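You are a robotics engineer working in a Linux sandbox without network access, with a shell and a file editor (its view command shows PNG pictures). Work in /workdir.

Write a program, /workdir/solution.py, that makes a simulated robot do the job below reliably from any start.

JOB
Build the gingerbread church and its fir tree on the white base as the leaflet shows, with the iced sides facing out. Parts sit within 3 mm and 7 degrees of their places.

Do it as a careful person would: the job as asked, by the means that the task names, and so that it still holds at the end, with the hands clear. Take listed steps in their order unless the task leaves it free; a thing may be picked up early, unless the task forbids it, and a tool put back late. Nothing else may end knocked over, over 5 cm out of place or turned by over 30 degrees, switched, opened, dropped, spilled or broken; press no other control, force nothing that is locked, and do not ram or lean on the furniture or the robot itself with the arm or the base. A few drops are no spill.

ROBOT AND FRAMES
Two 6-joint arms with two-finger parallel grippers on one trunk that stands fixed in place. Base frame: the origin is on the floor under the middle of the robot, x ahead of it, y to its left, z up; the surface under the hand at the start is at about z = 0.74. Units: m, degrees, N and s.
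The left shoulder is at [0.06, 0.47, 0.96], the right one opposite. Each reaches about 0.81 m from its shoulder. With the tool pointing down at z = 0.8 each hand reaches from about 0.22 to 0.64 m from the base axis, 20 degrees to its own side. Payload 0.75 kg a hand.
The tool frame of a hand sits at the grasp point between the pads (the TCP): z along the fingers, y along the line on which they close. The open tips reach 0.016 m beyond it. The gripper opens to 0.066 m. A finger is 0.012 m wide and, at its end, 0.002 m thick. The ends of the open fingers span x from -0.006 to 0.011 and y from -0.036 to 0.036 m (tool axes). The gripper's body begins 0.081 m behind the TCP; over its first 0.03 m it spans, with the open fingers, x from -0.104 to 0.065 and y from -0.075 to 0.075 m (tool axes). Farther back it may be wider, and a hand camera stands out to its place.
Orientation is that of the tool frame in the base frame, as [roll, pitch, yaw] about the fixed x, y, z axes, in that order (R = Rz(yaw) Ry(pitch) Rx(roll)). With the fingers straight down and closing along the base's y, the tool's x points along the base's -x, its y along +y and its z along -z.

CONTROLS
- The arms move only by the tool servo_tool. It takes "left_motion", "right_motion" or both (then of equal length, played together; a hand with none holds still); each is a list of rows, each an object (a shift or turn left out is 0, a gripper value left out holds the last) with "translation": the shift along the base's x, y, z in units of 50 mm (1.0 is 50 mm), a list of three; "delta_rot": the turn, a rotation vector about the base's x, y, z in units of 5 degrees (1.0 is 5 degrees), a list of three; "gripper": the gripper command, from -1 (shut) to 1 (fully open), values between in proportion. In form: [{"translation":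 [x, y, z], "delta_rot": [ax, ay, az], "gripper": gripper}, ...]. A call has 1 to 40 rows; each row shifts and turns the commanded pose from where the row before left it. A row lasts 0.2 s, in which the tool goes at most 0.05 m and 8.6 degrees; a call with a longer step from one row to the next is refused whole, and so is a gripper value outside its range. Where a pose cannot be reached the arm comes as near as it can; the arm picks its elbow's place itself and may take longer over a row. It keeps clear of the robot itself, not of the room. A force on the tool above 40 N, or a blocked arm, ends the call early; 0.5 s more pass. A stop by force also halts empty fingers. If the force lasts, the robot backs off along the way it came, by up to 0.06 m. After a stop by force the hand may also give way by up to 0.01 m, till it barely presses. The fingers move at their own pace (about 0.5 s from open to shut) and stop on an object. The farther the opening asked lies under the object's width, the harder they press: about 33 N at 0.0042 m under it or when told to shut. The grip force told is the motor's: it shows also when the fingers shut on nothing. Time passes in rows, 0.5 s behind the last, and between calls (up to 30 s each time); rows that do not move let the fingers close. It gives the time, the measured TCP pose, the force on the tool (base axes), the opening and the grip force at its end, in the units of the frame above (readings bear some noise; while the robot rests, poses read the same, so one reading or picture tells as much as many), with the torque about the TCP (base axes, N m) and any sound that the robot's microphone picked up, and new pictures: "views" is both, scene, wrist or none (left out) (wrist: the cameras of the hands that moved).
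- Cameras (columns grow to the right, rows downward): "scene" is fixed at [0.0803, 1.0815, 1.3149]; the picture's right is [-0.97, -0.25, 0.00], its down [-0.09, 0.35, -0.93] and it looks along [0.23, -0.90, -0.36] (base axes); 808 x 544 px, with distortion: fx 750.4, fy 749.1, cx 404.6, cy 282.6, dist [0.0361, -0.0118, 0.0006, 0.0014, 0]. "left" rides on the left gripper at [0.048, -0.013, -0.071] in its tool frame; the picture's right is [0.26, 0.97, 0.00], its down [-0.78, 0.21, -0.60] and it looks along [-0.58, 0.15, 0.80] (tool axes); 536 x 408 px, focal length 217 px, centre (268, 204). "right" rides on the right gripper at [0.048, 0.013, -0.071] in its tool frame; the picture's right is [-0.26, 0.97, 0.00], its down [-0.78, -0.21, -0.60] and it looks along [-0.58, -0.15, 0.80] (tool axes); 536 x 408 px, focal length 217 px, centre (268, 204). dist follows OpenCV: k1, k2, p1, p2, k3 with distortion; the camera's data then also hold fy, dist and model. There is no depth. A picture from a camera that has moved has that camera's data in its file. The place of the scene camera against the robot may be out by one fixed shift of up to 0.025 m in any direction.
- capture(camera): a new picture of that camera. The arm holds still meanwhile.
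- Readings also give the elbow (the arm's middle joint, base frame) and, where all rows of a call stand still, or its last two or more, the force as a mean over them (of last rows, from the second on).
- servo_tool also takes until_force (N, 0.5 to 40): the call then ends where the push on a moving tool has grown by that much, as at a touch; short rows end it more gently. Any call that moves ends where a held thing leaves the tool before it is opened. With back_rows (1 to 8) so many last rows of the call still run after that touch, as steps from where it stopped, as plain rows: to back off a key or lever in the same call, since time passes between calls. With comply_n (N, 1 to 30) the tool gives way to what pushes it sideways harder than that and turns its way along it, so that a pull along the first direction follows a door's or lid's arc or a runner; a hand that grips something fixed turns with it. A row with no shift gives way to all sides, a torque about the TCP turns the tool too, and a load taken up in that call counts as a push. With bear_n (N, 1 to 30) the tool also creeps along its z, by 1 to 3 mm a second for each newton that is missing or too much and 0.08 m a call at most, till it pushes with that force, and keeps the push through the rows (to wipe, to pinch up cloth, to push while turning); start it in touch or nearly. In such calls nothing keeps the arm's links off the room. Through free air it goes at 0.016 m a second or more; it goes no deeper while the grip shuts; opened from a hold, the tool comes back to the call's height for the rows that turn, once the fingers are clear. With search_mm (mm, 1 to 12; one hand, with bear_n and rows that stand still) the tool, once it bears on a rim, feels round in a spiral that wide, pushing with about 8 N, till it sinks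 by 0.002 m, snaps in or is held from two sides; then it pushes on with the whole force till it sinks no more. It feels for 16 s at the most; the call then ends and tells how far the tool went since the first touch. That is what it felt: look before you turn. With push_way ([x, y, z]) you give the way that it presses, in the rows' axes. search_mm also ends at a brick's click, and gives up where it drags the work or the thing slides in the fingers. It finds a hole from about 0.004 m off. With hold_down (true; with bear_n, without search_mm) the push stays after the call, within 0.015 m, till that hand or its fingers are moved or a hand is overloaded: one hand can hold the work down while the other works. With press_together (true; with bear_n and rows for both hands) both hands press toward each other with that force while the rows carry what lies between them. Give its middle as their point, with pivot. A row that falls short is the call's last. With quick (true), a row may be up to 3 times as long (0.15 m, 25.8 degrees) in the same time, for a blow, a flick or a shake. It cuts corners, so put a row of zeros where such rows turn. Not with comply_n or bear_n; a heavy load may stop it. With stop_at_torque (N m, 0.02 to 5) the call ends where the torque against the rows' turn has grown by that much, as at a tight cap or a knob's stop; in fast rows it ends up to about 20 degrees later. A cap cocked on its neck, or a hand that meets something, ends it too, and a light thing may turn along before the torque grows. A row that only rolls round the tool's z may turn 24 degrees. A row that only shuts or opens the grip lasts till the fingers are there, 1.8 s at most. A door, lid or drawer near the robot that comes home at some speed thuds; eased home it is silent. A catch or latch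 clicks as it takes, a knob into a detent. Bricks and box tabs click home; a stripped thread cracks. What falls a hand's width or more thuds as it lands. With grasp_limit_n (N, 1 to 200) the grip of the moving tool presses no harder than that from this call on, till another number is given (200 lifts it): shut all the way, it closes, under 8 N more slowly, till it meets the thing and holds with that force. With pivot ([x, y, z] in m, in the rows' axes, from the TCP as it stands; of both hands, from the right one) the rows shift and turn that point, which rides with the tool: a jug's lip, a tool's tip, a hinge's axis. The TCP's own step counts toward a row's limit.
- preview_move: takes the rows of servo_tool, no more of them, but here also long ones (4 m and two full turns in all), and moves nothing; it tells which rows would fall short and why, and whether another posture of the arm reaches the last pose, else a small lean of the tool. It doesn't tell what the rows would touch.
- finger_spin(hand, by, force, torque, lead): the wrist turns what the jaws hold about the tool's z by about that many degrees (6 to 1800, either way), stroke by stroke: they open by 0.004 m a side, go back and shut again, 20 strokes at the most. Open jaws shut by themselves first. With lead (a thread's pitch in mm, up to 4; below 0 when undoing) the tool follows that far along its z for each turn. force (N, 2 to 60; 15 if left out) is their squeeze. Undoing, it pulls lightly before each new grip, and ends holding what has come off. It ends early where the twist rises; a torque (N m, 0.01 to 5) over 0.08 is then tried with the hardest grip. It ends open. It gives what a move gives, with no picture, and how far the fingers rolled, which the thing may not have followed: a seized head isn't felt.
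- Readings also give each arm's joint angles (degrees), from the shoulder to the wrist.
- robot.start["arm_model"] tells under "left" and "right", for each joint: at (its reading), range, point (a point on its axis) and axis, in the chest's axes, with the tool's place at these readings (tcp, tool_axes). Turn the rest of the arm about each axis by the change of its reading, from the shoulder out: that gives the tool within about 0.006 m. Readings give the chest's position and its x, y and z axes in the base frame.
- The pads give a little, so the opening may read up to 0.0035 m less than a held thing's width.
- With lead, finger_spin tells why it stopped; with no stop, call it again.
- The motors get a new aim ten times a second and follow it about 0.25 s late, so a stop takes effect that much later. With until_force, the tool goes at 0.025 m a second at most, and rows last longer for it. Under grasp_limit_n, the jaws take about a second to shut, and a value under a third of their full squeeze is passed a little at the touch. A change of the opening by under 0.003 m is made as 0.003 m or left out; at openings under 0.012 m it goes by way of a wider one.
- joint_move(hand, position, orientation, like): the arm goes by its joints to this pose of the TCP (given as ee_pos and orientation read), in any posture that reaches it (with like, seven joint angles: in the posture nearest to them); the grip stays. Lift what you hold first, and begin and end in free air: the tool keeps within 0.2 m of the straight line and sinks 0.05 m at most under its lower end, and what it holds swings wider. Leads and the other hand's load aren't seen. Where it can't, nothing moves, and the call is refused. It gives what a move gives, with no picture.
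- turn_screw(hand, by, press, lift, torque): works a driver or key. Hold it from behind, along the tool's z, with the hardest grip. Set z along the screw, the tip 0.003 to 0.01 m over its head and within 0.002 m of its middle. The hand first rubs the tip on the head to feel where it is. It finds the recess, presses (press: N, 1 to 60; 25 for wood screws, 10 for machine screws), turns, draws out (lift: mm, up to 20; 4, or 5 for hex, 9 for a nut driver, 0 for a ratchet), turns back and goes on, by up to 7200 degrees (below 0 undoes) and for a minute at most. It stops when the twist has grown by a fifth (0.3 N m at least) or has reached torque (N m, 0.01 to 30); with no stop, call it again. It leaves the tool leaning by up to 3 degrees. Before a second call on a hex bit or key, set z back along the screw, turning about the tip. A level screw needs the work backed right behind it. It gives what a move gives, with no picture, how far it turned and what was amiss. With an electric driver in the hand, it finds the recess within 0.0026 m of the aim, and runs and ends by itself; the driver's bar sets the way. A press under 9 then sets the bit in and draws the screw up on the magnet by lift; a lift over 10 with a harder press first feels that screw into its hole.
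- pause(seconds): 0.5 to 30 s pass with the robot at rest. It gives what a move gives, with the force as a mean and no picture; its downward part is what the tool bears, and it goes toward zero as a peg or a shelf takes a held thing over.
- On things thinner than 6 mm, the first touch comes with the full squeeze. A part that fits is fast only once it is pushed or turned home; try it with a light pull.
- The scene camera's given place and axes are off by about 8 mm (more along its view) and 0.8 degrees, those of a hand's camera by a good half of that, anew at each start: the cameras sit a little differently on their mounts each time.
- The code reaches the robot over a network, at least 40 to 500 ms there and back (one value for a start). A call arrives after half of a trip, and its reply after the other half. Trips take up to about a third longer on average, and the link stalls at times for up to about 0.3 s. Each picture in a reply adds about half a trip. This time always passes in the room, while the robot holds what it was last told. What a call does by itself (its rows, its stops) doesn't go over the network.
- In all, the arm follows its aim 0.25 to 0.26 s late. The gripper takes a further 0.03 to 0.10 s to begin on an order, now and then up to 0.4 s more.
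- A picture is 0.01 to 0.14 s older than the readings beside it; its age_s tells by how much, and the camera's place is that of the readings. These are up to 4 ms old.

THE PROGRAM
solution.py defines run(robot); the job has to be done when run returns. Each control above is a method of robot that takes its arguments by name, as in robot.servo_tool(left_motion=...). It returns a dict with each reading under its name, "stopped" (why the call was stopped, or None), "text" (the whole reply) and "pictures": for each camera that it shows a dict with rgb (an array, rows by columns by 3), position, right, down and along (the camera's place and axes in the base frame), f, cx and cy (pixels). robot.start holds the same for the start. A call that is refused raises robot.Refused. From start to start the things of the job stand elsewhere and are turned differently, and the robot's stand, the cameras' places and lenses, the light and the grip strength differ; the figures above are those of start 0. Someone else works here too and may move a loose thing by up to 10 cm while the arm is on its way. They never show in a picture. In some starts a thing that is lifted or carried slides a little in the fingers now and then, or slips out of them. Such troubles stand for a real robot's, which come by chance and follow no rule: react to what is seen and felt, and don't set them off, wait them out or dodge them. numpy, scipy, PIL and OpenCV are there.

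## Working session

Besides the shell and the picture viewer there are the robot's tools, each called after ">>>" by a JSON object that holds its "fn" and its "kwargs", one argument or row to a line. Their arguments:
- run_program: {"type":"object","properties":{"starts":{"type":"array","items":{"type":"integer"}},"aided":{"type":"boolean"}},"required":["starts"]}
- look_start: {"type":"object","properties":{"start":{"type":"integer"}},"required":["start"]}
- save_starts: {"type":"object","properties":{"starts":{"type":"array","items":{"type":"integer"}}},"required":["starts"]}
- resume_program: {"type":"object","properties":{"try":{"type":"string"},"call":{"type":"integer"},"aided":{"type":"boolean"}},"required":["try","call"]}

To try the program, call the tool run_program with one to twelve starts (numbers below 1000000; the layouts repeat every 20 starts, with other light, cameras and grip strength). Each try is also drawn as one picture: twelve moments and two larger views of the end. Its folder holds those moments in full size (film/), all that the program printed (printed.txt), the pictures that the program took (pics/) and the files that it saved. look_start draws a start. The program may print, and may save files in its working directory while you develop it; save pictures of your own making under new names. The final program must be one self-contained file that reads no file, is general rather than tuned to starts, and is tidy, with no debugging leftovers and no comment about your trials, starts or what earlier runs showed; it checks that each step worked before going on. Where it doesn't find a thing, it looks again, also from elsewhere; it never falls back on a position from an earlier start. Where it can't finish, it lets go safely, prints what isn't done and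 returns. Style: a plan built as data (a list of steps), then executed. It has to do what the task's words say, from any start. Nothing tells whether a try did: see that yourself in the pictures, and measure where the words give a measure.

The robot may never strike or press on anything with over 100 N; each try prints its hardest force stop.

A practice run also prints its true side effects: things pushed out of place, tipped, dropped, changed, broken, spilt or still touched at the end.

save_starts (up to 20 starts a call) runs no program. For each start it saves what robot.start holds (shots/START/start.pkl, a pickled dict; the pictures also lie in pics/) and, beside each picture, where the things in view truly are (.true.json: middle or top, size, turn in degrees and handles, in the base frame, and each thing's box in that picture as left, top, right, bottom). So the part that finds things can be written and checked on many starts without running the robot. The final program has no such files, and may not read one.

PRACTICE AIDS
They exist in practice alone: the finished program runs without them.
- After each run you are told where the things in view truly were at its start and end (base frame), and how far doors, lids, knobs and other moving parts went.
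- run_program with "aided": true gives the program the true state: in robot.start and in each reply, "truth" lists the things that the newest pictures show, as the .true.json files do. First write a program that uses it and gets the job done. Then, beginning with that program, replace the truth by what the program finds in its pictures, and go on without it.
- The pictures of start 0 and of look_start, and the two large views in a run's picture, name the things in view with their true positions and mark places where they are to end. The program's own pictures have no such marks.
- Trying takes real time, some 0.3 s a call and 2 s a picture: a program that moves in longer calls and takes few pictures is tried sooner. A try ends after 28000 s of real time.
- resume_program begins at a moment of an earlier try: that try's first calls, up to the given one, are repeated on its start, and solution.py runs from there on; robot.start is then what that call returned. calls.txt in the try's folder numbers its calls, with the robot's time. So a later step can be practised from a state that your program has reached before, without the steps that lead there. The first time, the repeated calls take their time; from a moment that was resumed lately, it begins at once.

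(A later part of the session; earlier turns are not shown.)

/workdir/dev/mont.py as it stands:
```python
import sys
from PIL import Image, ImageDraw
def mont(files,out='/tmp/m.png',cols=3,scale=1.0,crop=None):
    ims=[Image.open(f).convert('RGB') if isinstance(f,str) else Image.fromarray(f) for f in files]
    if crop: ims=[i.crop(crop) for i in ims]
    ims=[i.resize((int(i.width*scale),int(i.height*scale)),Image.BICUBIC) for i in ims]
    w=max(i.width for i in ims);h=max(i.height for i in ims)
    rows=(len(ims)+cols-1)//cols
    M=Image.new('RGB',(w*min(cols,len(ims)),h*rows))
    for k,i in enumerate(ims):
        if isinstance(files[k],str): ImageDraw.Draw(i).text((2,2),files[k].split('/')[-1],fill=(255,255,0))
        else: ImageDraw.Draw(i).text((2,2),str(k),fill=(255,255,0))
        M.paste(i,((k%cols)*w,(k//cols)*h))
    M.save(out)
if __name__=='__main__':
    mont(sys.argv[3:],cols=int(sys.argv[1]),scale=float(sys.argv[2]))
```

View /tmp/m.png

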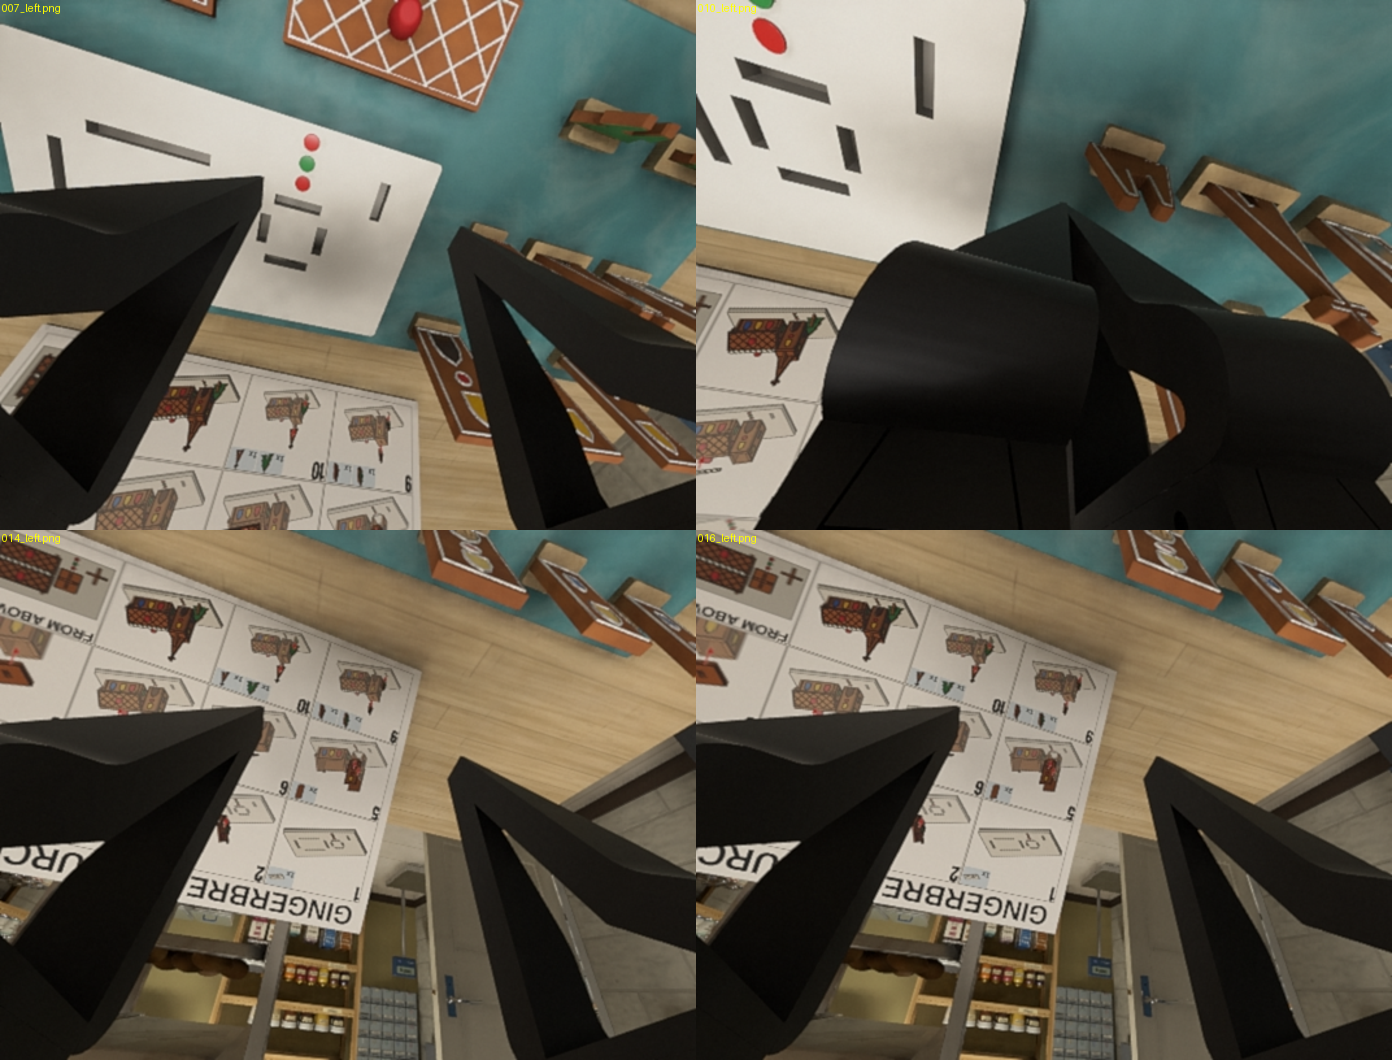

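```bash
cd /workdir; cat > dev/kin.py <<'EOF'
import numpy as np, time, pickle
from scipy.spatial.transform import Rotation as Ro
np.set_printoptions(precision=4,suppress=True,linewidth=200)
D=np.pi/180
def rx(a): c,s=np.cos(a),np.sin(a); return np.array([[1,0,0],[0,c,-s],[0,s,c]])
def ry(a): c,s=np.cos(a),np.sin(a); return np.array([[c,0,s],[0,1,0],[-s,0,c]])
def rz(a): c,s=np.cos(a),np.sin(a); return np.array([[c,-s,0],[s,c,0],[0,0,1]])
def pose(p=(0,0,0),R=np.eye(3)):
    T=np.eye(4);T[:3,:3]=R;T[:3,3]=p;return T
def inv(T): return pose(-T[:3,:3].T@T[:3,3],T[:3,:3].T)
def rv(R): return Ro.from_matrix(R).as_rotvec()
def rot(v): return Ro.from_rotvec(v).as_matrix()
DOWN=np.diag([-1.,1,-1])
SH={'left':np.array([.06,.47,.96]),'right':np.array([.06,-.47,.96])}
SG={'left':-1,'right':1}
T0=np.array([[0,0,1],[0,1,0],[-1,0,0.]])
L1=np.hypot(.06,.3);A1=np.arctan2(.06,.3);L2=.3;L3=.1997
LO=np.array([-175,-104,2,-175,-105,-175])*D;HI=np.array([175,70,178,175,126,175])*D
# q is in right-arm sign convention for both arms
def qread(r,h):
    j=np.array(r[h+'_joint angles'])*D; s=SG[h]
    return np.array([s*j[0],j[1],j[3],s*j[4],j[5],s*j[6]])
def chain(h,q):
    R=rz(q[0]); P=[SH[h],SH[h]]; A=[np.array([0,0,1.]),R[:,1]]
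    R=R@ry(q[1]); e=SH[h]+R@[.06,0,.3]; P.append(e);A.append(R[:,1])
    R=R@ry(q[2]-np.pi/2); w=e+R@[L2,0,0]; P.append(w);A.append(R[:,0])
    R=R@rx(q[3]); P.append(w);A.append(R[:,1])
    R=R@ry(q[4]); P.append(w);A.append(R[:,0])
    R=R@rx(q[5])
    return pose(w+R@[L3,0,0],R@T0),np.array(P),np.array(A)
def fk(h,q): return chain(h,q)[0]
def jac(h,q):
    T,P,A=chain(h,q); return np.vstack([np.cross(A,T[:3,3]-P).T,A.T])
def ik(h,T,minelbow=20):
    w=T[:3,3]-L3*T[:3,2]-SH[h]; r=np.hypot(w[0],w[1]); d=np.linalg.norm(w)
    c=(d*d-L1*L1-L2*L2)/(2*L1*L2)
    if abs(c)>1: return None
    b=np.arccos(c); q0=np.arctan2(w[1],w[0]); q2=b+A1
    q1=np.arctan2(r,w[2])-np.arctan2(L2*np.sin(b),L1+L2*np.cos(b))-A1
    M=(rz(q0)@ry(q1+q2-np.pi/2)).T@T[:3,:3]@T0.T
    q=np.array([q0,q1,q2,np.arctan2(M[1,0],-M[2,0]),np.arccos(np.clip(M[0,0],-1,1)),np.arctan2(M[0,1],M[0,2])])
    if (q<LO+3*D).any() or (q>HI-3*D).any() or q2<minelbow*D: return None
    return q
def tread(r,h): return pose(r[h+'_ee_pos'],Ro.from_euler('xyz',r[h+'_orientation'],degrees=True).as_matrix())
def cread(c): 
    M=np.array([c['right'],c['down'],c['along']]).T; u,_,v=np.linalg.svd(M); return pose(c['position'],u@v)
def _mount(s):
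    M=np.array([[-s*.2555,.9668,0],[-.776,-s*.205,-.5966],[-.5768,-s*.1525,.8025]]).T;u,_,v=np.linalg.svd(M)
    return pose([.048,s*.0128,-.0712],u@v)
MOUNT={h:_mount(SG[h]) for h in SG}
def perr(A,B): return np.r_[(A[:3,3]-B[:3,3])*1000,rv(A[:3,:3]@B[:3,:3].T)/D]
class Bot:
    def __init__(s,robot):
        s.r=robot; s.log=[robot.start]; s.cmd={h:tread(robot.start,h) for h in SG}
    def path(s,h,Ts,g=None,views='none',still=1,step=.035,**kw):
        rows=[];C=s.cmd[h]
        for T in Ts:
            qa,qb=ik(h,C,0),ik(h,T,0)
            e=perr(T,C)
            n=int(max(1,np.ceil(np.linalg.norm(e[:3])/1000/step),np.ceil(np.linalg.norm(e[3:])/7)))
            if qa is not None: n=max(n,int(np.ceil(np.abs(qb-qa).max()/D/6)))
            while 1:
                seq=[C]+[pose(C[:3,3]+(T[:3,3]-C[:3,3])*k/n,fk(h,qa+(qb-qa)*k/n)[:3,:3] if qa is not None else rot(e[3:]*D*k/n)@C[:3,:3]) for k in range(1,n+1)]
                es=[perr(b,a) for a,b in zip(seq,seq[1:])]
                if max(np.linalg.norm(x[3:]) for x in es)<8.4: break
                n+=1
            rows+=[{'translation':(x[:3]/50).tolist(),'delta_rot':(x[3:]/5).tolist()} for x in es]
            C=T
        rows+=[{} for _ in range(still)]
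        if g is not None: rows[0]['gripper']=g
        while rows:
            r=s.r.servo_tool(**{h+'_motion':rows[:40]},views=views if len(rows)<=40 else 'none',**kw); rows=rows[40:]
            odd=[l for l in r['text'].split('\n') if 'reach' in l or 'stop' in l or 'sound' in l]
            if odd or r['stopped']:
                print('ODD',odd,r['stopped']); C=tread(r,h); rows=[]
        s.cmd[h]=C; r['cmd']=C; r['hand']=h; r['g']=g; s.log.append(r)
        return r
    def save(s): pickle.dump(s.log,open('log.pkl','wb'))
EOF
cat > dev/survey.py <<'EOF'
from kin import *
GP=[]
for z,xs,ys in [(0.016,(-.006,.011),(-.036,.036)),(-.02,(-.02,.02),(-.05,-.033,.033,.05)),(-.05,(-.03,.03),(-.06,-.033,.033,.06)),(-.075,np.linspace(-.104,.07,6),np.linspace(-.075,.075,6)),(-.11,np.linspace(-.12,.07,6),np.linspace(-.075,.075,6)),(-.15,(-.11,-.05,0,.04),(-.04,0,.04)),(-.2,(-.04,.04),(-.04,.04))]:
    GP+=[(x,y,z) for x in xs for y in ys]
GP=np.array(GP)
def clear(h,T,boxes,off):
    q=ik(h,T,28)
    if q is None or q[4]<20*D: return -1
    _,P,_=chain(h,q)
    X=GP@T[:3,:3].T+T[:3,3]
    X=np.vstack([X,P[2]+np.linspace(0,1,8)[:,None]*(P[3]-P[2])-[0,0,.04]])
    d=(X[:,2]-.765).min()
    for c,s in boxes: d=min(d,np.linalg.norm(np.maximum(np.abs(X-c)-s,0),axis=1).min())
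    Y=X-off
    m=(np.abs(Y[:,1]+.04)<.26)
    if m.any(): d=min(d,((.59-Y[m,0])*.8+(Y[m,2]-.74)*.6).min())
    return d
def lookat(h,target,az,el,dist,boxes,off,aim=-22):
    best=None
    for dd in [0,.02,.04,.06,.09]:
      for de in [0,8,16,24]:
        e=(el+de)*D
        v=np.array([np.cos(e)*np.cos(az*D),np.cos(e)*np.sin(az*D),-np.sin(e)])
        c=np.array(target)-v*(dist+dd)
        x0=np.cross(v,[0,0,1]);x0/=np.linalg.norm(x0)
        B=np.array([x0,np.cross(v,x0),v]).T
        for roll in range(0,360,15):
            Rc=B@rz(roll*D)@rx(aim*D)
            T=pose(c,Rc)@inv(MOUNT[h])
            if T[2,2]>-.5: continue
            k=min(clear(h,pose(T[:3,3]+[0,0,dz],T[:3,:3]),boxes,off) for dz in (0,max(0,.96-T[2,3])))
            if k>.035:
                sc=-T[2,2]-dd*8-de*.012
                if best is None or sc>best[0]: best=(sc,T)
    return None if best is None else best[1]
def survey(robot,views):
    b=Bot(robot); tr=robot.start['truth']
    off=np.array([t for t in tr if t['name']=='gingerbread spire top'][0]['centre'])-[0.425,0.245,0.804]
    boxes=[(np.array(t['centre']),np.array(t['size'])[[1,0,2]]/2) for t in tr]
    park={h:pose([.28,-SG[h]*.47,1.03],DOWN) for h in SG}
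    for h in SG: b.path(h,[park[h]],g=1)
    last=None
    for h,t,az,el,dist in views:
        T=lookat(h,np.array(t)+off,az,el,dist,boxes,off)
        if T is None: print('skip',h,t,az,el); continue
        if last and last!=h: b.path(last,[up(b.cmd[last]),park[last]])
        last=h
        r=b.path(h,[up(b.cmd[h]),up(T),T],views='wrist',still=2)
        print(len(b.log)-1,h,t,az,el,np.round(perr(tread(r,h),T),1))
    b.save()
def up(T): return pose([T[0,3],T[1,3],max(T[2,3],.96)],T[:3,:3])
EOF
python3 -c "
import sys;sys.path.insert(0,'dev')
from kin import *
for s in range(3):
    d=pickle.load(open(f'shots/{s}/start.pkl','rb'))
    for h in SG: print(perr(fk(h,qread(d,h)),tread(d,h)),(ik(h,tread(d,h))-qread(d,h))/D)
L=pickle.load(open('runs/003_start0/log.pkl','rb'))
for r in L:
    if 'left' in r['pictures']: print(perr(inv(tread(r,'left'))@cread(r['pictures']['left']),MOUNT['left']))
"
cat > solution.py <<'EOF'
import sys; sys.path.insert(0,'/workdir/dev')
from survey import *
def run(robot):
    V=[]
    L,R='left','right'
    for az,el in [(0,25),(-35,30),(35,30),(180,35),(-90,60),(0,85)]:
        V+=[(L,(.315,.26,.78),az,el,.13)]
    for az,el in [(0,25),(-35,30),(35,30),(150,40),(0,85)]:
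        V+=[(L,(.425,.21,.80),az,el,.14)]
    for az,el in [(0,25),(-40,25),(-130,35)]:
        V+=[(L,(.48,.32,.82),az,el,.18)]
    for az,el in [(0,85),(-90,60),(0,50)]:
        V+=[(L,(.44,.01,.76),az,el,.15)]
    for az,el in [(0,85),(90,60),(0,50),(45,35)]:
        V+=[(R,(.44,-.11,.76),az,el,.17)]
    for az,el in [(0,25),(40,25),(-35,30),(140,35),(90,70)]:
        V+=[(R,(.53,-.415,.81),az,el,.15)]
    for az,el in [(0,25),(40,25),(-35,30),(90,70)]:
        V+=[(R,(.44,-.425,.785),az,el,.14)]
    for az,el in [(0,85),(0,35),(90,40)]:
        V+=[(R,(.32,-.41,.76),az,el,.14)]
    for az,el in [(0,85),(0,35),(90,40)]:
        V+=[(R,(.30,-.15,.76),az,el,.14)]
    survey(robot,V)
EOF
```

```text
[ 0.2287 -0.342  -0.186  -0.0328  0.0497 -0.109 ] [-0.0218 -0.1225  0.1778  0.0579 -0.0562 -0.1234]
[ 0.0383  0.4615  0.435  -0.0273  0.0545  0.0982] [-0.0525 -0.0944  0.1871 -0.0113 -0.1525  0.0461]
[ 0.3664  0.233  -0.5623  0.122   0.099   0.0072] [-0.0575 -0.1271  0.0771  0.0016 -0.1072 -0.0502]
[-0.0432  0.3181 -0.2816 -0.0643  0.1476  0.0964] [-0.0131 -0.1449  0.1491 -0.0498 -0.1571  0.0927]
[ 0.2955 -0.0609 -0.0345  0.0238  0.0974  0.0174] [-0.0536 -0.1006  0.1416  0.0618 -0.1198 -0.0449]
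[ 0.0637  0.1482 -0.3476 -0.0011  0.1544 -0.0204] [ 0.0406 -0.1155  0.0813 -0.0995 -0.0848  0.0379]
[ 0.5122 -0.3033  0.9144 -0.1428 -0.0499  0.0703]
[ 0.5144  0.1573  1.0294 -0.0771 -0.0368  0.0157]
[ 0.3679 -0.0037  1.0612 -0.1386 -0.0355  0.017 ]
[ 0.3481 -0.1034  1.1596 -0.1274 -0.0423 -0.0247]
[ 0.2451 -0.0117  1.0123 -0.0921  0.0129  0.0596]
[ 0.2595 -0.0347  1.1342 -0.1216 -0.0028  0.0512]
[ 0.8808 -0.005   0.7313 -0.0599 -0.0556  0.1161]
[ 0.5889  0.344   0.9938 -0.0175 -0.0514  0.1275]
[ 0.5873  0.144   0.9968 -0.1048 -0.0049  0.1009]
```

>>> {"fn": "run_program", "kwargs": {
  "starts": [4],
  "aided": true
}}

```text
start 4: the program ran to its end; ended at 289 s after 49 calls; force stops 0; side effects: none; picture: runs/004_start4/film.png
truly, at the start (base frame, m): gingerbread gable wall middle [0.53, -0.17, 0.802], turned -90.0 degrees; gingerbread gable wall middle [0.53, -0.315, 0.802], turned -90.0 degrees; gingerbread long wall middle [0.44, -0.185, 0.785], turned -90.0 degrees; gingerbread long wall middle [0.44, -0.325, 0.785], turned -90.0 degrees; gingerbread narrow tower wall middle [0.53, 0.44, 0.813], turned -90.0 degrees; gingerbread narrow tower wall middle [0.53, 0.355, 0.813], turned -90.0 degrees; gingerbread wide tower wall middle [0.53, 0.265, 0.813], turned -90.0 degrees; gingerbread wide tower wall middle [0.425, 0.425, 0.813], turned -90.0 degrees; gingerbread spire foot middle [0.425, 0.27, 0.779], turned -90.0 degrees; gingerbread spire top middle [0.425, 0.345, 0.804], turned -90.0 degrees; gingerbread fir tree foot middle [0.315, 0.31, 0.777], turned -90.0 degrees; gingerbread fir tree top middle [0.315, 0.41, 0.787], turned -90.0 degrees; gingerbread roof middle [0.3, -0.05, 0.762], turned -90.0 degrees; gingerbread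 roof middle [0.3, 0.14, 0.762], turned -90.0 degrees; peppermint stick middle [0.295, -0.28, 0.763], turned -90.0 degrees; gingerbread tower lid middle [0.379, -0.314, 0.757], turned 62.0 degrees
truly, at the end (base frame, m): gingerbread gable wall middle [0.53, -0.17, 0.802], turned -90.0 degrees; gingerbread gable wall middle [0.53, -0.315, 0.802], turned -90.0 degrees; gingerbread long wall middle [0.44, -0.185, 0.785], turned -90.0 degrees; gingerbread long wall middle [0.44, -0.325, 0.785], turned -90.0 degrees; gingerbread narrow tower wall middle [0.53, 0.44, 0.813], turned -90.0 degrees; gingerbread narrow tower wall middle [0.53, 0.355, 0.813], turned -90.0 degrees; gingerbread wide tower wall middle [0.53, 0.265, 0.813], turned -90.0 degrees; gingerbread wide tower wall middle [0.425, 0.425, 0.813], turned -90.0 degrees; gingerbread spire foot middle [0.425, 0.27, 0.779], turned -90.0 degrees; gingerbread spire top middle [0.425, 0.345, 0.804], turned -90.0 degrees; gingerbread fir tree foot middle [0.315, 0.31, 0.777], turned -90.0 degrees; gingerbread fir tree top middle [0.315, 0.41, 0.787], turned -90.0 degrees; gingerbread roof middle [0.3, -0.05, 0.762], turned -90.0 degrees; gingerbread roof middle [0.3, 0.14, 0.762], turned -90.0 degrees; peppermint stick middle [0.295, -0.28, 0.763], turned -90.0 degrees; gingerbread tower lid middle [0.379, -0.314, 0.757], turned 62.0 degrees
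3 left (0.315, 0.26, 0.78) 0 25 [ 0.  -0.1  6.6 -0.5  1.  -0.5]
4 left (0.315, 0.26, 0.78) -35 30 [ 0.7 -0.7  7.7  0.2  1.  -0.4]
5 left (0.315, 0.26, 0.78) 35 30 [-0.9 -1.3  7.4  0.4 -1.2 -0. ]
6 left (0.315, 0.26, 0.78) 180 35 [-2.1 -0.1  6.   1.2  1.3 -0.3]
7 left (0.315, 0.26, 0.78) -90 60 [-2.4  2.7  6.4 -0.6  1.3  0.1]
8 left (0.315, 0.26, 0.78) 0 85 [-2.9  1.   7.2 -0.8  1.  -0. ]
9 left (0.425, 0.21, 0.8) 0 25 [-2.4  0.6  6.8 -0.6 -0.5 -0.8]
10 left (0.425, 0.21, 0.8) -35 30 [-3.6  1.3  6.7 -0.2  1.2 -0.5]
11 left (0.425, 0.21, 0.8) 35 30 [-3.2  1.7  7.2  0.5 -0.8 -0.3]
12 left (0.425, 0.21, 0.8) 150 40 [-6.4  5.9  6.1  1.2  0.7 -0.5]
13 left (0.425, 0.21, 0.8) 0 85 [-4.9  7.2  5.  -0.9  1.2 -0.2]
14 left (0.48, 0.32, 0.82) 0 25 [-5.2  5.8  7.  -0.8  0.4 -0.9]
15 left (0.48, 0.32, 0.82) -40 25 [-5.6  5.   5.5 -0.9 -0.3 -0.2]
16 left (0.48, 0.32, 0.82) -130 35 [-4.3  5.9  5.   0.8  0.8 -0.5]
17 left (0.44, 0.01, 0.76) 0 85 [-3.4  6.2  3.3 -0.3 -0.1  0.2]
18 left (0.44, 0.01, 0.76) -90 60 [-4.2  6.3  4.2 -0.2  1.5 -0.5]
19 left (0.44, 0.01, 0.76) 0 50 [-5.   6.5  4.2 -0.4 -0.2 -0.4]
21 right (0.44, -0.11, 0.76) 0 85 [-0.5 -2.   3.3 -0.9 -0.6 -0.3]
22 right (0.44, -0.11, 0.76) 90 60 [ 0.1 -2.1  2.4  0.1  1.3  0.2]
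23 right (0.44, -0.11, 0.76) 0 50 [-0.8 -0.6  2.4  0.1 -0.4  0.3]
24 right (0.44, -0.11, 0.76) 45 35 [-3.4  0.6  2.7  0.5  0.3  0.4]
25 right (0.53, -0.415, 0.81) 0 25 [-2.5  1.5  4.6  0.4 -0.3  0.8]
26 right (0.53, -0.415, 0.81) 40 25 [-3.6  1.7  4.3  0.7  0.6  0.9]
27 right (0.53, -0.415, 0.81) -35 30 [-3.2 -1.4  4.2 -0.6 -0.5 -0.1]
28 right (0.53, -0.415, 0.81) 140 35 [-4.6 -1.3  2.9 -0.5  1.6  0.4]
29 right (0.53, -0.415, 0.81) 90 70 [-3.9 -4.1  4.2  0.6  1.3 -0.3]
30 right (0.44, -0.425, 0.785) 0 25 [-4.  -0.6  5.9  0.5 -0.6  0.7]
31 right (0.44, -0.425, 0.785) 40 25 [-1.9 -2.2  5.7  1.  -0.1  0.6]
32 right (0.44, -0.425, 0.785) -35 30 [-5.4  0.6  5.5 -0.6 -0.7 -0. ]
33 right (0.44, -0.425, 0.785) 90 70 [-4.9  0.7  6.   0.3  1.1  0.2]
34 right (0.32, -0.41, 0.76) 0 85 [-4.2 -0.1  5.3  0.6 -0.4  0.2]
35 right (0.32, -0.41, 0.76) 0 35 [-4.   0.8  6.5  0.5 -0.6  0.4]
36 right (0.32, -0.41, 0.76) 90 40 [-3.5 -0.5  6.2  0.8  0.7  0.3]
37 right (0.3, -0.15, 0.76) 0 85 [-2.4 -0.1  2.9  0.2 -0.4 -0. ]
38 right (0.3, -0.15, 0.76) 0 35 [-5.2  1.1  3.9  0.1 -0.2  0.4]
39 right (0.3, -0.15, 0.76) 90 40 [-3.8  0.7  3.4  0.6  0.5  0.2]
```

```bash
cd /workdir; cat > dev/show.py <<'EOF'
import sys,pickle
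sys.path.insert(0,'/workdir/dev')
from mont import mont
def img(r): 
    p=r['pictures']; return p[r['hand']]['rgb'] if r.get('hand') in p else list(p.values())[0]['rgb']
if __name__=='__main__':
    L=pickle.load(open(sys.argv[1]+'/log.pkl','rb'))
    mont([img(L[int(i)]) for i in sys.argv[5:]],cols=int(sys.argv[2]),scale=float(sys.argv[3]),crop=eval(sys.argv[4]))
EOF
python3 dev/show.py runs/004_start4 3 1.2 "(0,0,536,280)" 3 4 5 6 7 8 9 10 11 12 14 16
```

```text
(no output)
```

View /tmp/m.png

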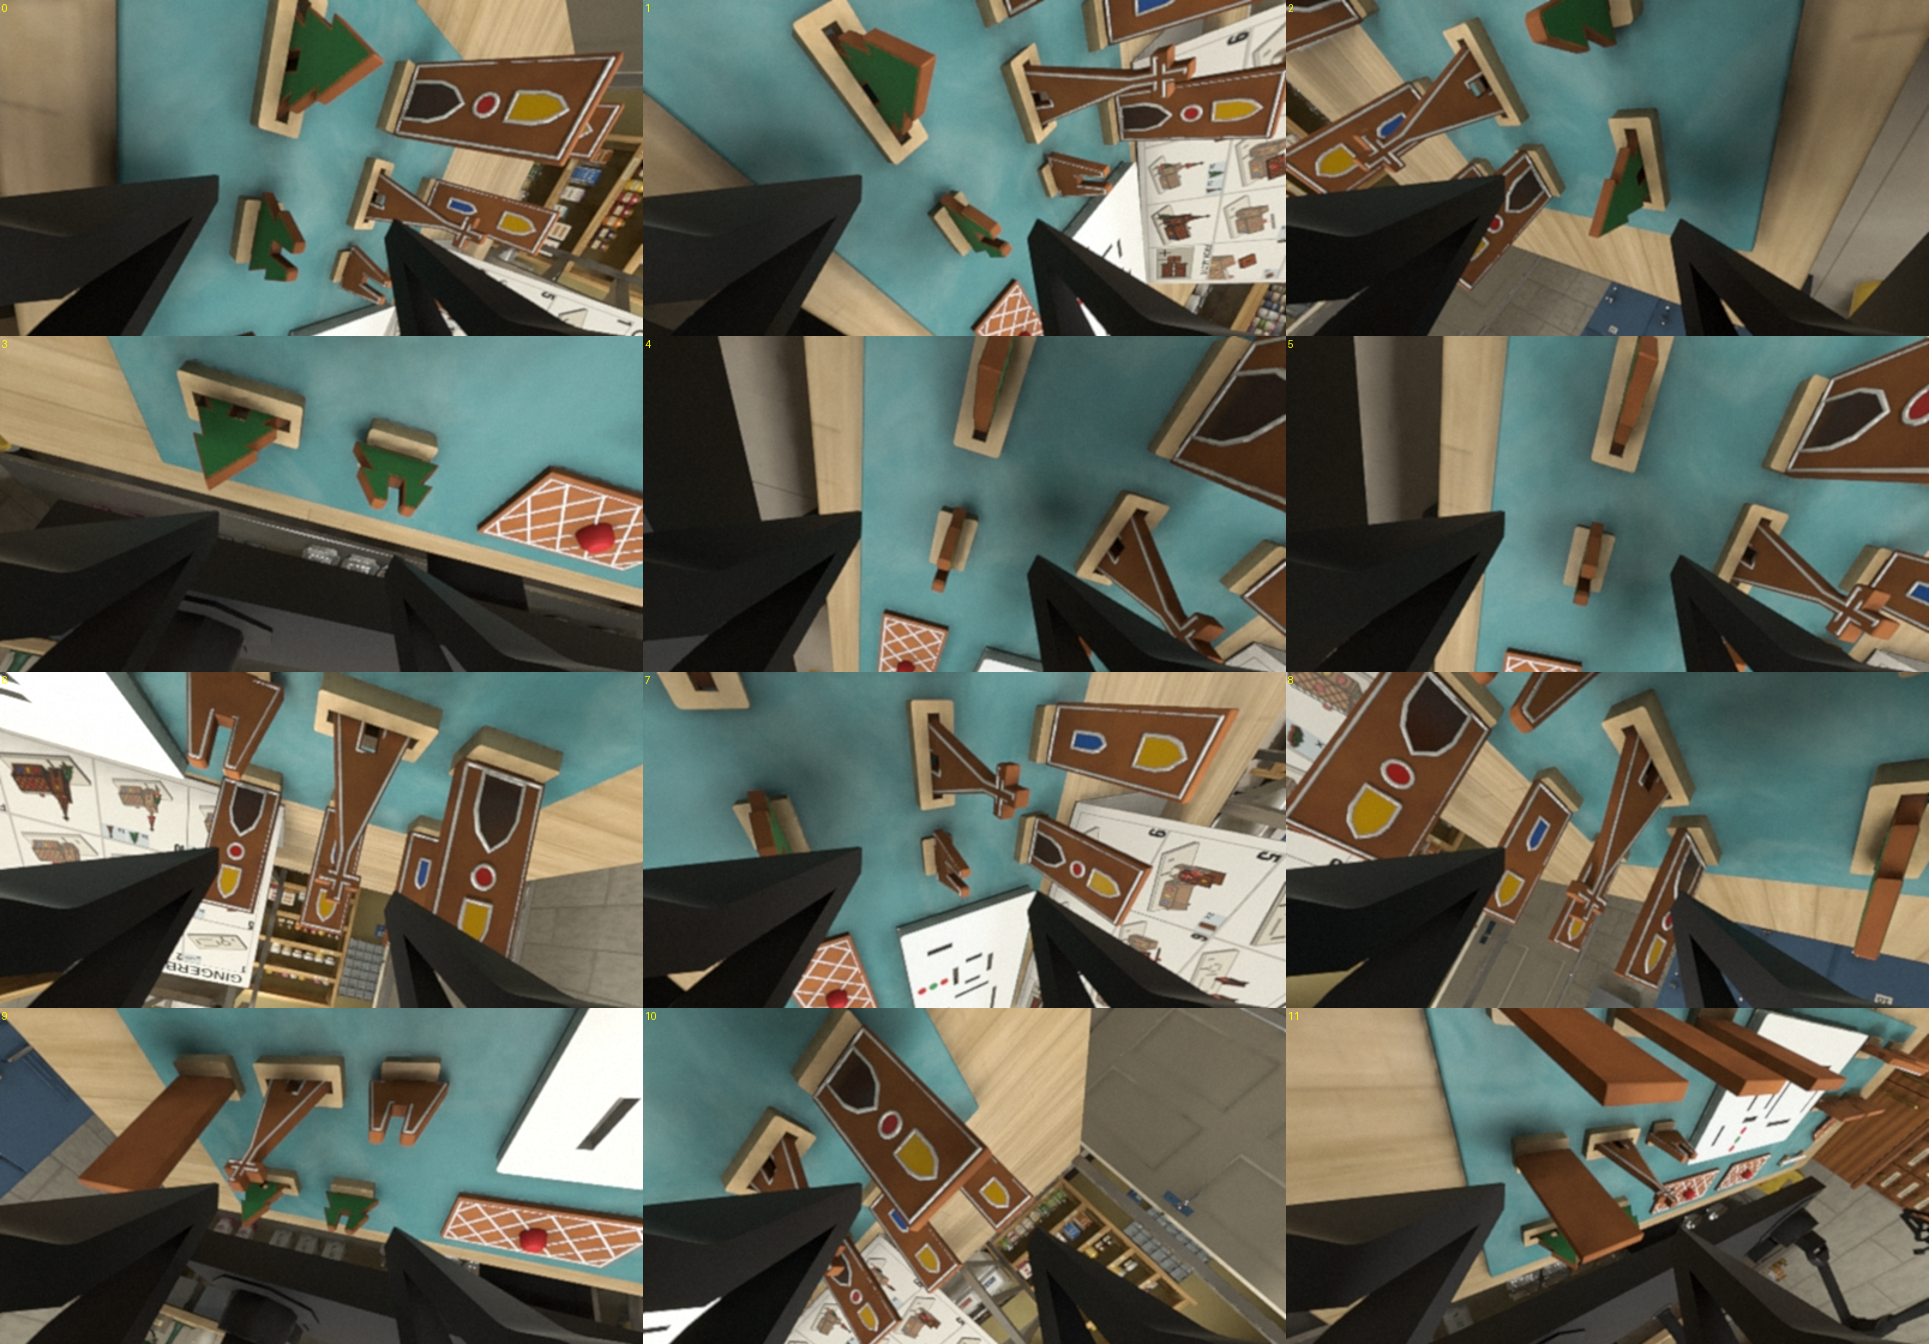

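```bash
cd /workdir; python3 dev/show.py runs/004_start4 3 1.2 "(0,0,536,280)" 17 22 24 25 26 27 28 30 34 35 36 38
```

```text
(no output)
```

View /tmp/m.png

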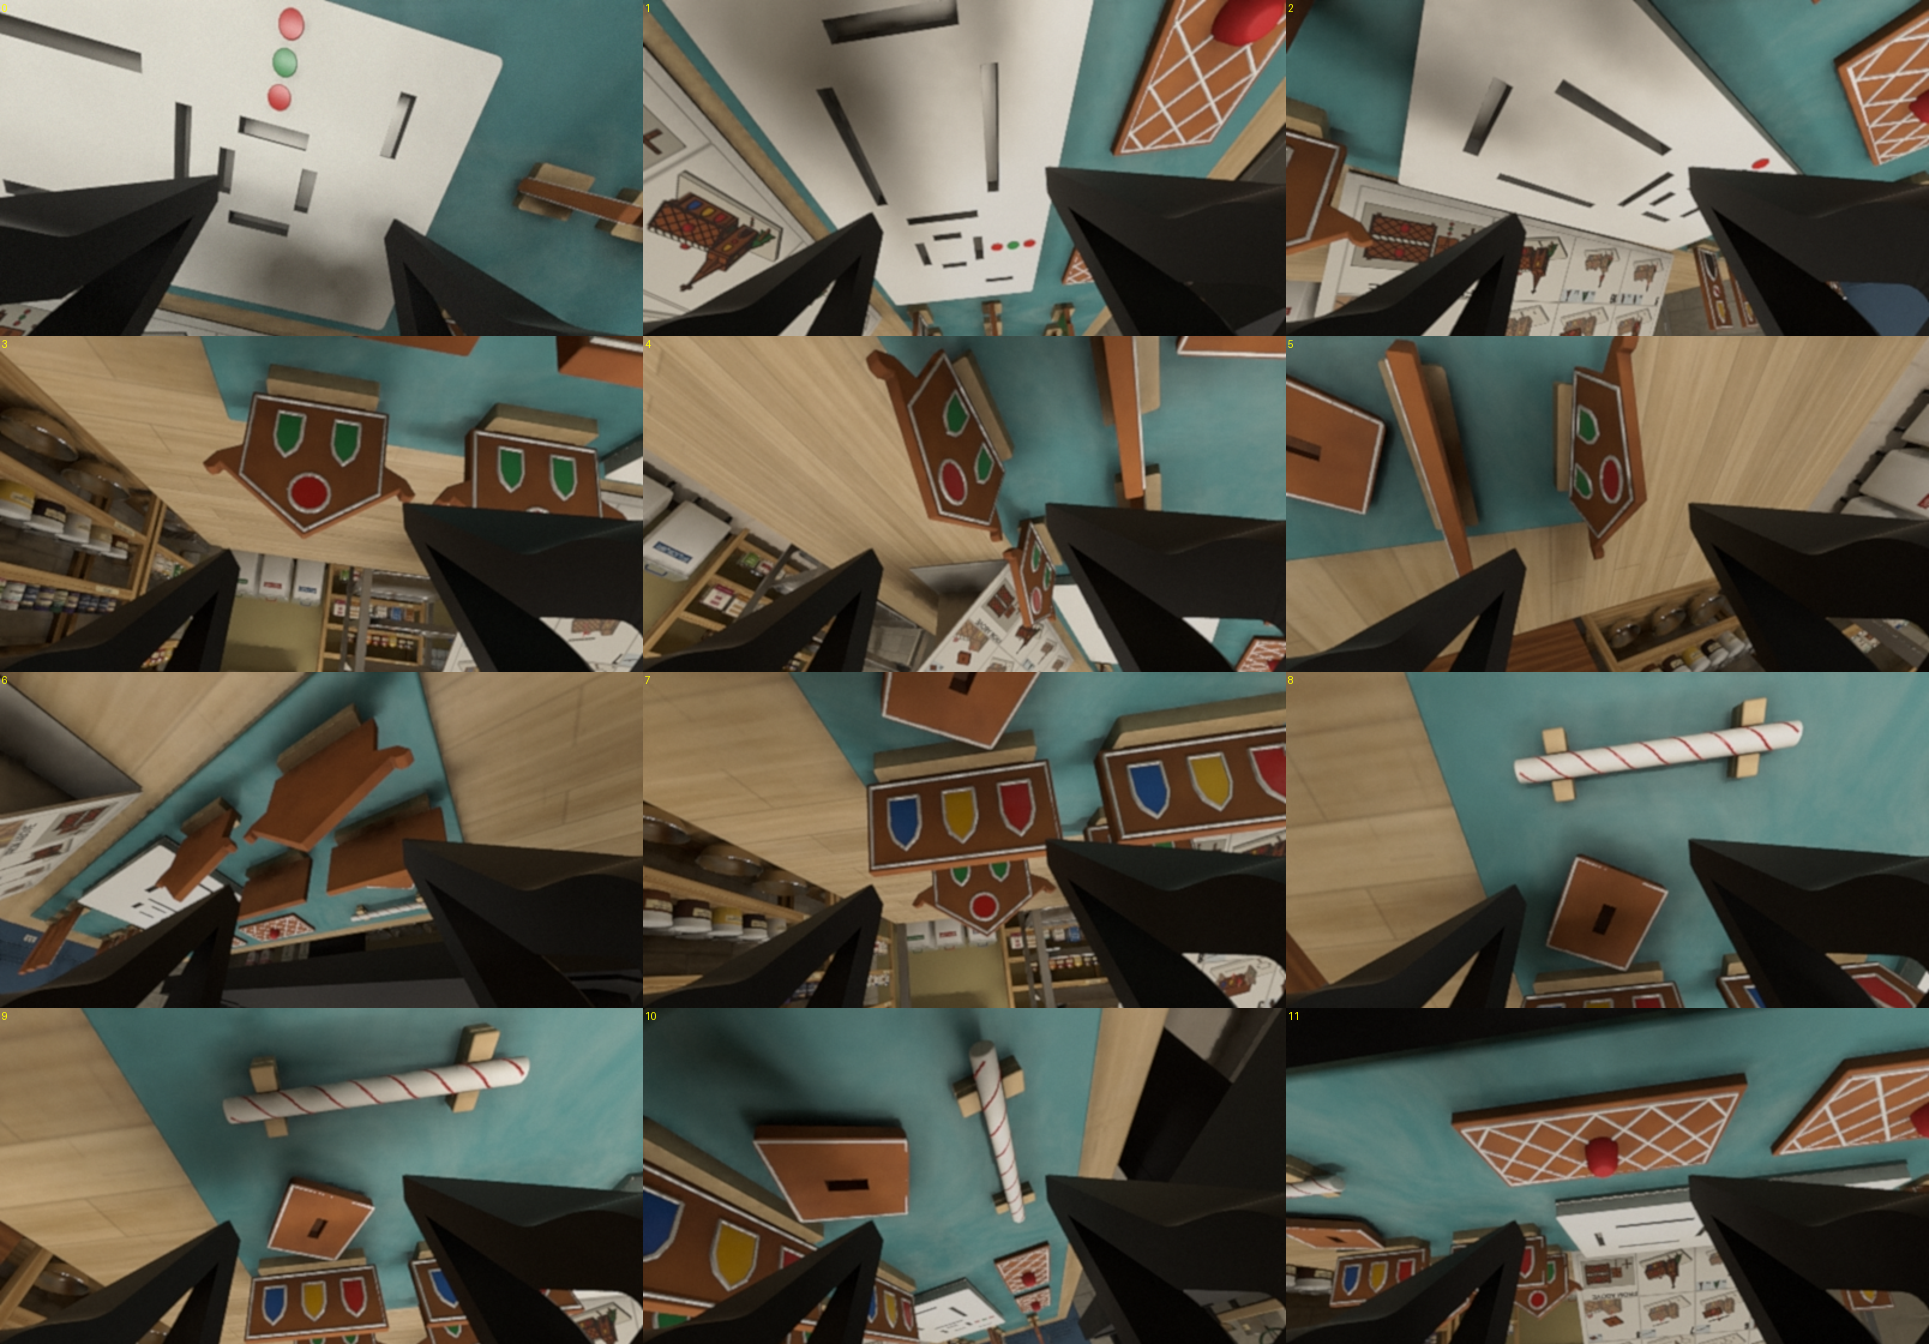

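```bash
cd /workdir; python3 -c "
import sys;sys.path.insert(0,'dev')
from kin import *
np.set_printoptions(precision=2,suppress=True,linewidth=220,sign=' ',floatmode='fixed')
L=pickle.load(open('runs/003_start0/log.pkl','rb'))
h='left'
for r in L[:4]:
    q=qread(r,h);qc=ik(h,pose([.35,.05,1],DOWN))
    print(np.round(q/D),(q-qc)/D,jac(h,q).T@np.r_[r[h+'_mean force'],r[h+'_ft_torque']])
L=pickle.load(open('runs/004_start4/log.pkl','rb'))
for r in L[1:]:
    h=r['hand'];q=qread(r,h);qc=ik(h,r['cmd'],0)
    print(h[0],np.round(q/D).astype(int),(q-qc)/D,jac(h,q).T@np.r_[r.get(h+'_mean force',r[h+'_wrist_force']),r[h+'_ft_torque']])
"
```

```text
[-55.00  33.00  54.00  -0.00  94.00 -55.00] [-0.02  1.02 -0.26 -0.00  0.24  0.08] [-0.16 -0.83 -4.21 -0.09 -3.47  0.04]
[-55.00  33.00  54.00  -0.00  94.00 -55.00] [-0.02  1.02 -0.16 -0.00  0.24  0.08] [-0.23 -0.95 -4.25 -0.11 -3.46  0.03]
[-55.00  33.00  54.00  -0.00  94.00 -55.00] [-0.02  0.92 -0.16 -0.00  0.14  0.08] [-0.04 -0.78 -3.93 -0.05 -3.23  0.00]
[-55.00  33.00  54.00  -0.00  94.00 -55.00] [-0.02  0.92 -0.06 -0.00  0.14  0.08] [-0.01 -0.68 -3.71 -0.06 -3.08  0.02]
l [  0 -26 120   0  86   0] [-0.20  0.45 -1.30 -0.40  0.75 -0.10] [ 0.02 -0.11 -1.73  0.07 -1.20 -0.03]
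r [  0 -26 120   0  86   0] [ 0.10  0.25 -1.10  0.40  0.65  0.20] [ 0.06 -0.26 -2.46 -0.02 -1.57 -0.01]
l [-61   0 150  62  44 -27] [ 0.78 -2.31 -0.25 -2.52 -0.24  4.40] [-0.23 -0.68 -0.69  0.29  0.14  0.07]
l [-46 -15 166 100  20  -5] [  0.95  -3.34  -1.16 -11.38  -2.53  13.34] [-0.05 -0.31 -0.22  0.01  0.14 -0.02]
l [ -55   -8  155   63   39 -169] [-1.54 -1.45 -0.24 -1.10  2.05  0.68] [-0.24 -0.73 -0.92  0.19  0.07 -0.01]
l [-20  19 107  -4  81 163] [-0.40  0.14 -1.09  0.54  2.47 -0.68] [-0.13 -0.67 -0.45 -0.05  0.35 -0.01]
l [-23   3 128  -3  53  69] [ 0.97 -0.81 -0.52 -1.12  2.32  1.65] [ 0.02 -0.71 -0.82  0.05  0.03  0.02]
l [-36   6 126  13  56  45] [ 0.67 -1.29 -0.18 -1.69  1.44  2.17] [-0.03 -0.73 -0.69 -0.04  0.15 -0.03]
l [ -42    1  152  121   33 -154] [ 0.14 -2.00  0.77  0.54 -0.70  0.41] [-0.31 -1.27 -1.24  0.17  0.24 -0.10]
l [-32  -7 138  28  23  51] [ 0.54 -1.48 -0.57 -6.14  1.95  6.74] [-0.08 -1.16 -1.23  0.05 -0.20 -0.03]
l [ -51   13  132   73   50 -155] [-0.67 -1.29  0.80  0.08  1.00  0.26] [-0.16 -1.11 -0.95  0.26  0.34 -0.05]
l [-30  42  63   9 105 168] [-0.18 -1.25  1.70  0.90  0.66  0.28] [ 0.06 -0.87 -0.32  0.15  0.41 -0.03]
l [-30  25  95   9  70  41] [ 1.03 -1.36  1.20 -1.24  0.52  1.97] [ 0.11 -0.88 -0.54  0.00  0.21 -0.01]
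l [-28 -10 148  83  28 -45] [ 1.71 -3.22  1.00 -2.86 -2.10  4.81] [-0.18 -0.83 -0.92  0.10  0.11 -0.08]
l [ 19  10 116 -44  57  44] [ 1.49 -0.85  0.35 -0.47  1.60  1.23] [ 0.10 -0.96 -0.85 -0.33  0.18 -0.00]
l [  14   35   75  -28   95 -156] [ 0.38 -0.40 -0.46  1.19  1.51 -0.15] [ 0.11 -0.97 -0.46 -0.27  0.40 -0.01]
l [-38  46  62  -9  77 -35] [ 0.36 -1.97  3.13 -0.24 -1.42  0.52] [ 0.01 -1.26 -0.70  0.01  0.13  0.03]
l [-38  34  85 -16  54  76] [ 0.67 -0.88  0.72 -1.17  1.61  1.47] [-0.04 -1.25 -0.85 -0.06 -0.03  0.02]
l [-53  29  97  30  42 -58] [ 0.18 -1.95  2.61  0.19 -1.26 -0.04] [ 0.05 -1.42 -1.05  0.12 -0.04 -0.06]
l [  2 -27 121   0  86   2] [ 1.80 -0.75 -0.50 -0.50  1.15  2.00] [-0.27 -0.23 -1.94 -0.19 -1.24  0.00]
r [ 45  48  55  10  70  87] [ 0.28 -0.32 -0.07 -1.17  0.57  0.89] [-0.13 -1.70 -1.26 -0.02 -0.26 -0.00]
r [ 45  46  60  13  65 -64] [-0.55  0.32 -1.02  1.01  1.81 -0.72] [-0.06 -1.71 -1.28  0.05 -0.26 -0.03]
r [ 61  43  69 -26  58  58] [ 0.13 -0.47  0.63 -0.38 -0.40  0.17] [-0.04 -1.60 -1.22 -0.36 -0.19 -0.05]
r [52 30 96 -9 22 -1] [ 0.03 -0.53  0.50  1.69 -0.23 -1.59] [ 0.29 -1.74 -1.54  0.04 -0.44  0.04]
r [ 33  10 125 -73  26  67] [ 0.12 -0.97  0.47  0.15 -0.54 -0.51] [ 0.26 -1.23 -1.23 -0.14  0.02  0.05]
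r [ 16  10 115  12  27 -76] [-0.18 -0.68 -0.11  1.96  1.40 -2.29] [ 0.19 -1.46 -1.53  0.04 -0.37 -0.05]
r [ 28  13 110 -29  39 110] [ 0.36 -0.83  0.53 -1.16  0.56  1.04] [ 0.09 -1.47 -1.42 -0.15 -0.21  0.02]
r [   6   47   48   20  101 -162] [ 0.06  0.33 -0.96 -0.22  2.15  0.45] [ 0.03 -1.53 -1.15  0.37 -0.16 -0.00]
r [ 15  30  77   6  73 -91] [-0.64 -0.40 -0.05  0.86  1.55 -0.59] [-0.07 -1.48 -1.30  0.08 -0.18  0.00]
r [  36    3  144 -100   24  114] [ 0.02 -1.85  0.99 -0.50 -0.44  0.01] [ 0.18 -0.88 -1.07 -0.05  0.22  0.12]
r [   2   -1  146   92   25 -137] [-1.49 -1.12  0.11 -3.53  1.84  2.56] [-0.19 -0.94 -1.23  0.15  0.21 -0.06]
r [ 34   5 130 -41  32 128] [ 1.13 -1.30  0.70 -1.17  1.12  1.54] [ 0.06 -1.10 -1.29 -0.11 -0.15  0.08]
r [ 19  17 104   7  58 -90] [ 0.03 -0.68 -0.29  0.66  1.93 -0.42] [-0.00 -1.31 -1.30  0.03 -0.16 -0.01]
r [  27   15  119    6   54    8] [ 0.03 -1.47  0.98  0.56  0.05 -0.48] [ 0.09 -0.97 -0.98  0.01 -0.01 -0.04]
r [ 39   1 141 -23  27  44] [ 0.67 -1.82  0.69  0.34  0.51 -0.14] [ 0.15 -1.11 -1.53 -0.03 -0.36  0.05]
r [   9    9  135   43   45 -116] [-0.55 -0.98  0.02 -0.27  1.95  0.19] [-0.16 -0.94 -1.20  0.19 -0.00 -0.07]
r [ 55  39  74   8  73  37] [ 0.23 -0.71  0.67 -0.11 -0.31  0.22] [-0.15 -1.52 -1.28 -0.00 -0.19  0.01]
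r [ 82  30 102 -52  54 102] [ 0.71 -0.48  0.02  0.16  0.53 -0.12] [ 0.37 -1.45 -1.30 -0.32 -0.02  0.02]
r [ 45  22 116  60  33 -96] [ 0.11 -0.39  0.24  0.65  0.72 -0.47] [-0.28 -1.23 -1.35  0.23 -0.03 -0.02]
```

```bash
cd /workdir; cat > solution.py <<'EOF'
import sys; sys.path.insert(0,'/workdir/dev')
from kin import *
def run(robot):
    np.set_printoptions(precision=1,suppress=True,linewidth=220,sign=' ',floatmode='fixed')
    b=Bot(robot); h='left'; t0=time.time()
    off=np.array([t for t in robot.start['truth'] if t['name']=='gingerbread spire top'][0]['centre'])-[0.425,0.245,0.804]
    p=np.array([.47,.04,.83])+off
    def go(d,still=2,views='none',R=DOWN,**kw):
        T=pose(p+np.array(d)/1000,R)
        r=b.path(h,[T],still=still,views=views,**kw)
        print(len(b.log)-1,d,perr(tread(r,h),T),(qread(r,h)-ik(h,T))/D,np.array(r[h+'_wrist_force']),r['time'],round(time.time()-t0,1))
    go([0,0,100],g=-.8); go([0,0,0],views='wrist'); go([0,0,0]); go([0,0,0],still=10,views='wrist')
    for ax in range(3):
        for k in [1,2,3,4,3,2,1,0]:
            d=[0,0,0]; d[ax]=k; go(d,still=0,views='wrist')
    go([0,0,30],views='wrist');go([0,0,0],views='wrist')
    go([0,30,0]);go([0,0,0],views='wrist')
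    go([0,-30,0]);go([0,0,0],views='wrist')
    go([30,0,0]);go([0,0,0],views='wrist')
    go([-30,0,0]);go([0,0,0],views='wrist')
    go([-150,200,150]);go([0,0,100]);go([0,0,0],views='wrist')
    go([0,0,0],R=rz(1.5)@DOWN,views='wrist');go([0,0,0],views='wrist')
    b.save()
EOF
```

```text
(no output)
```

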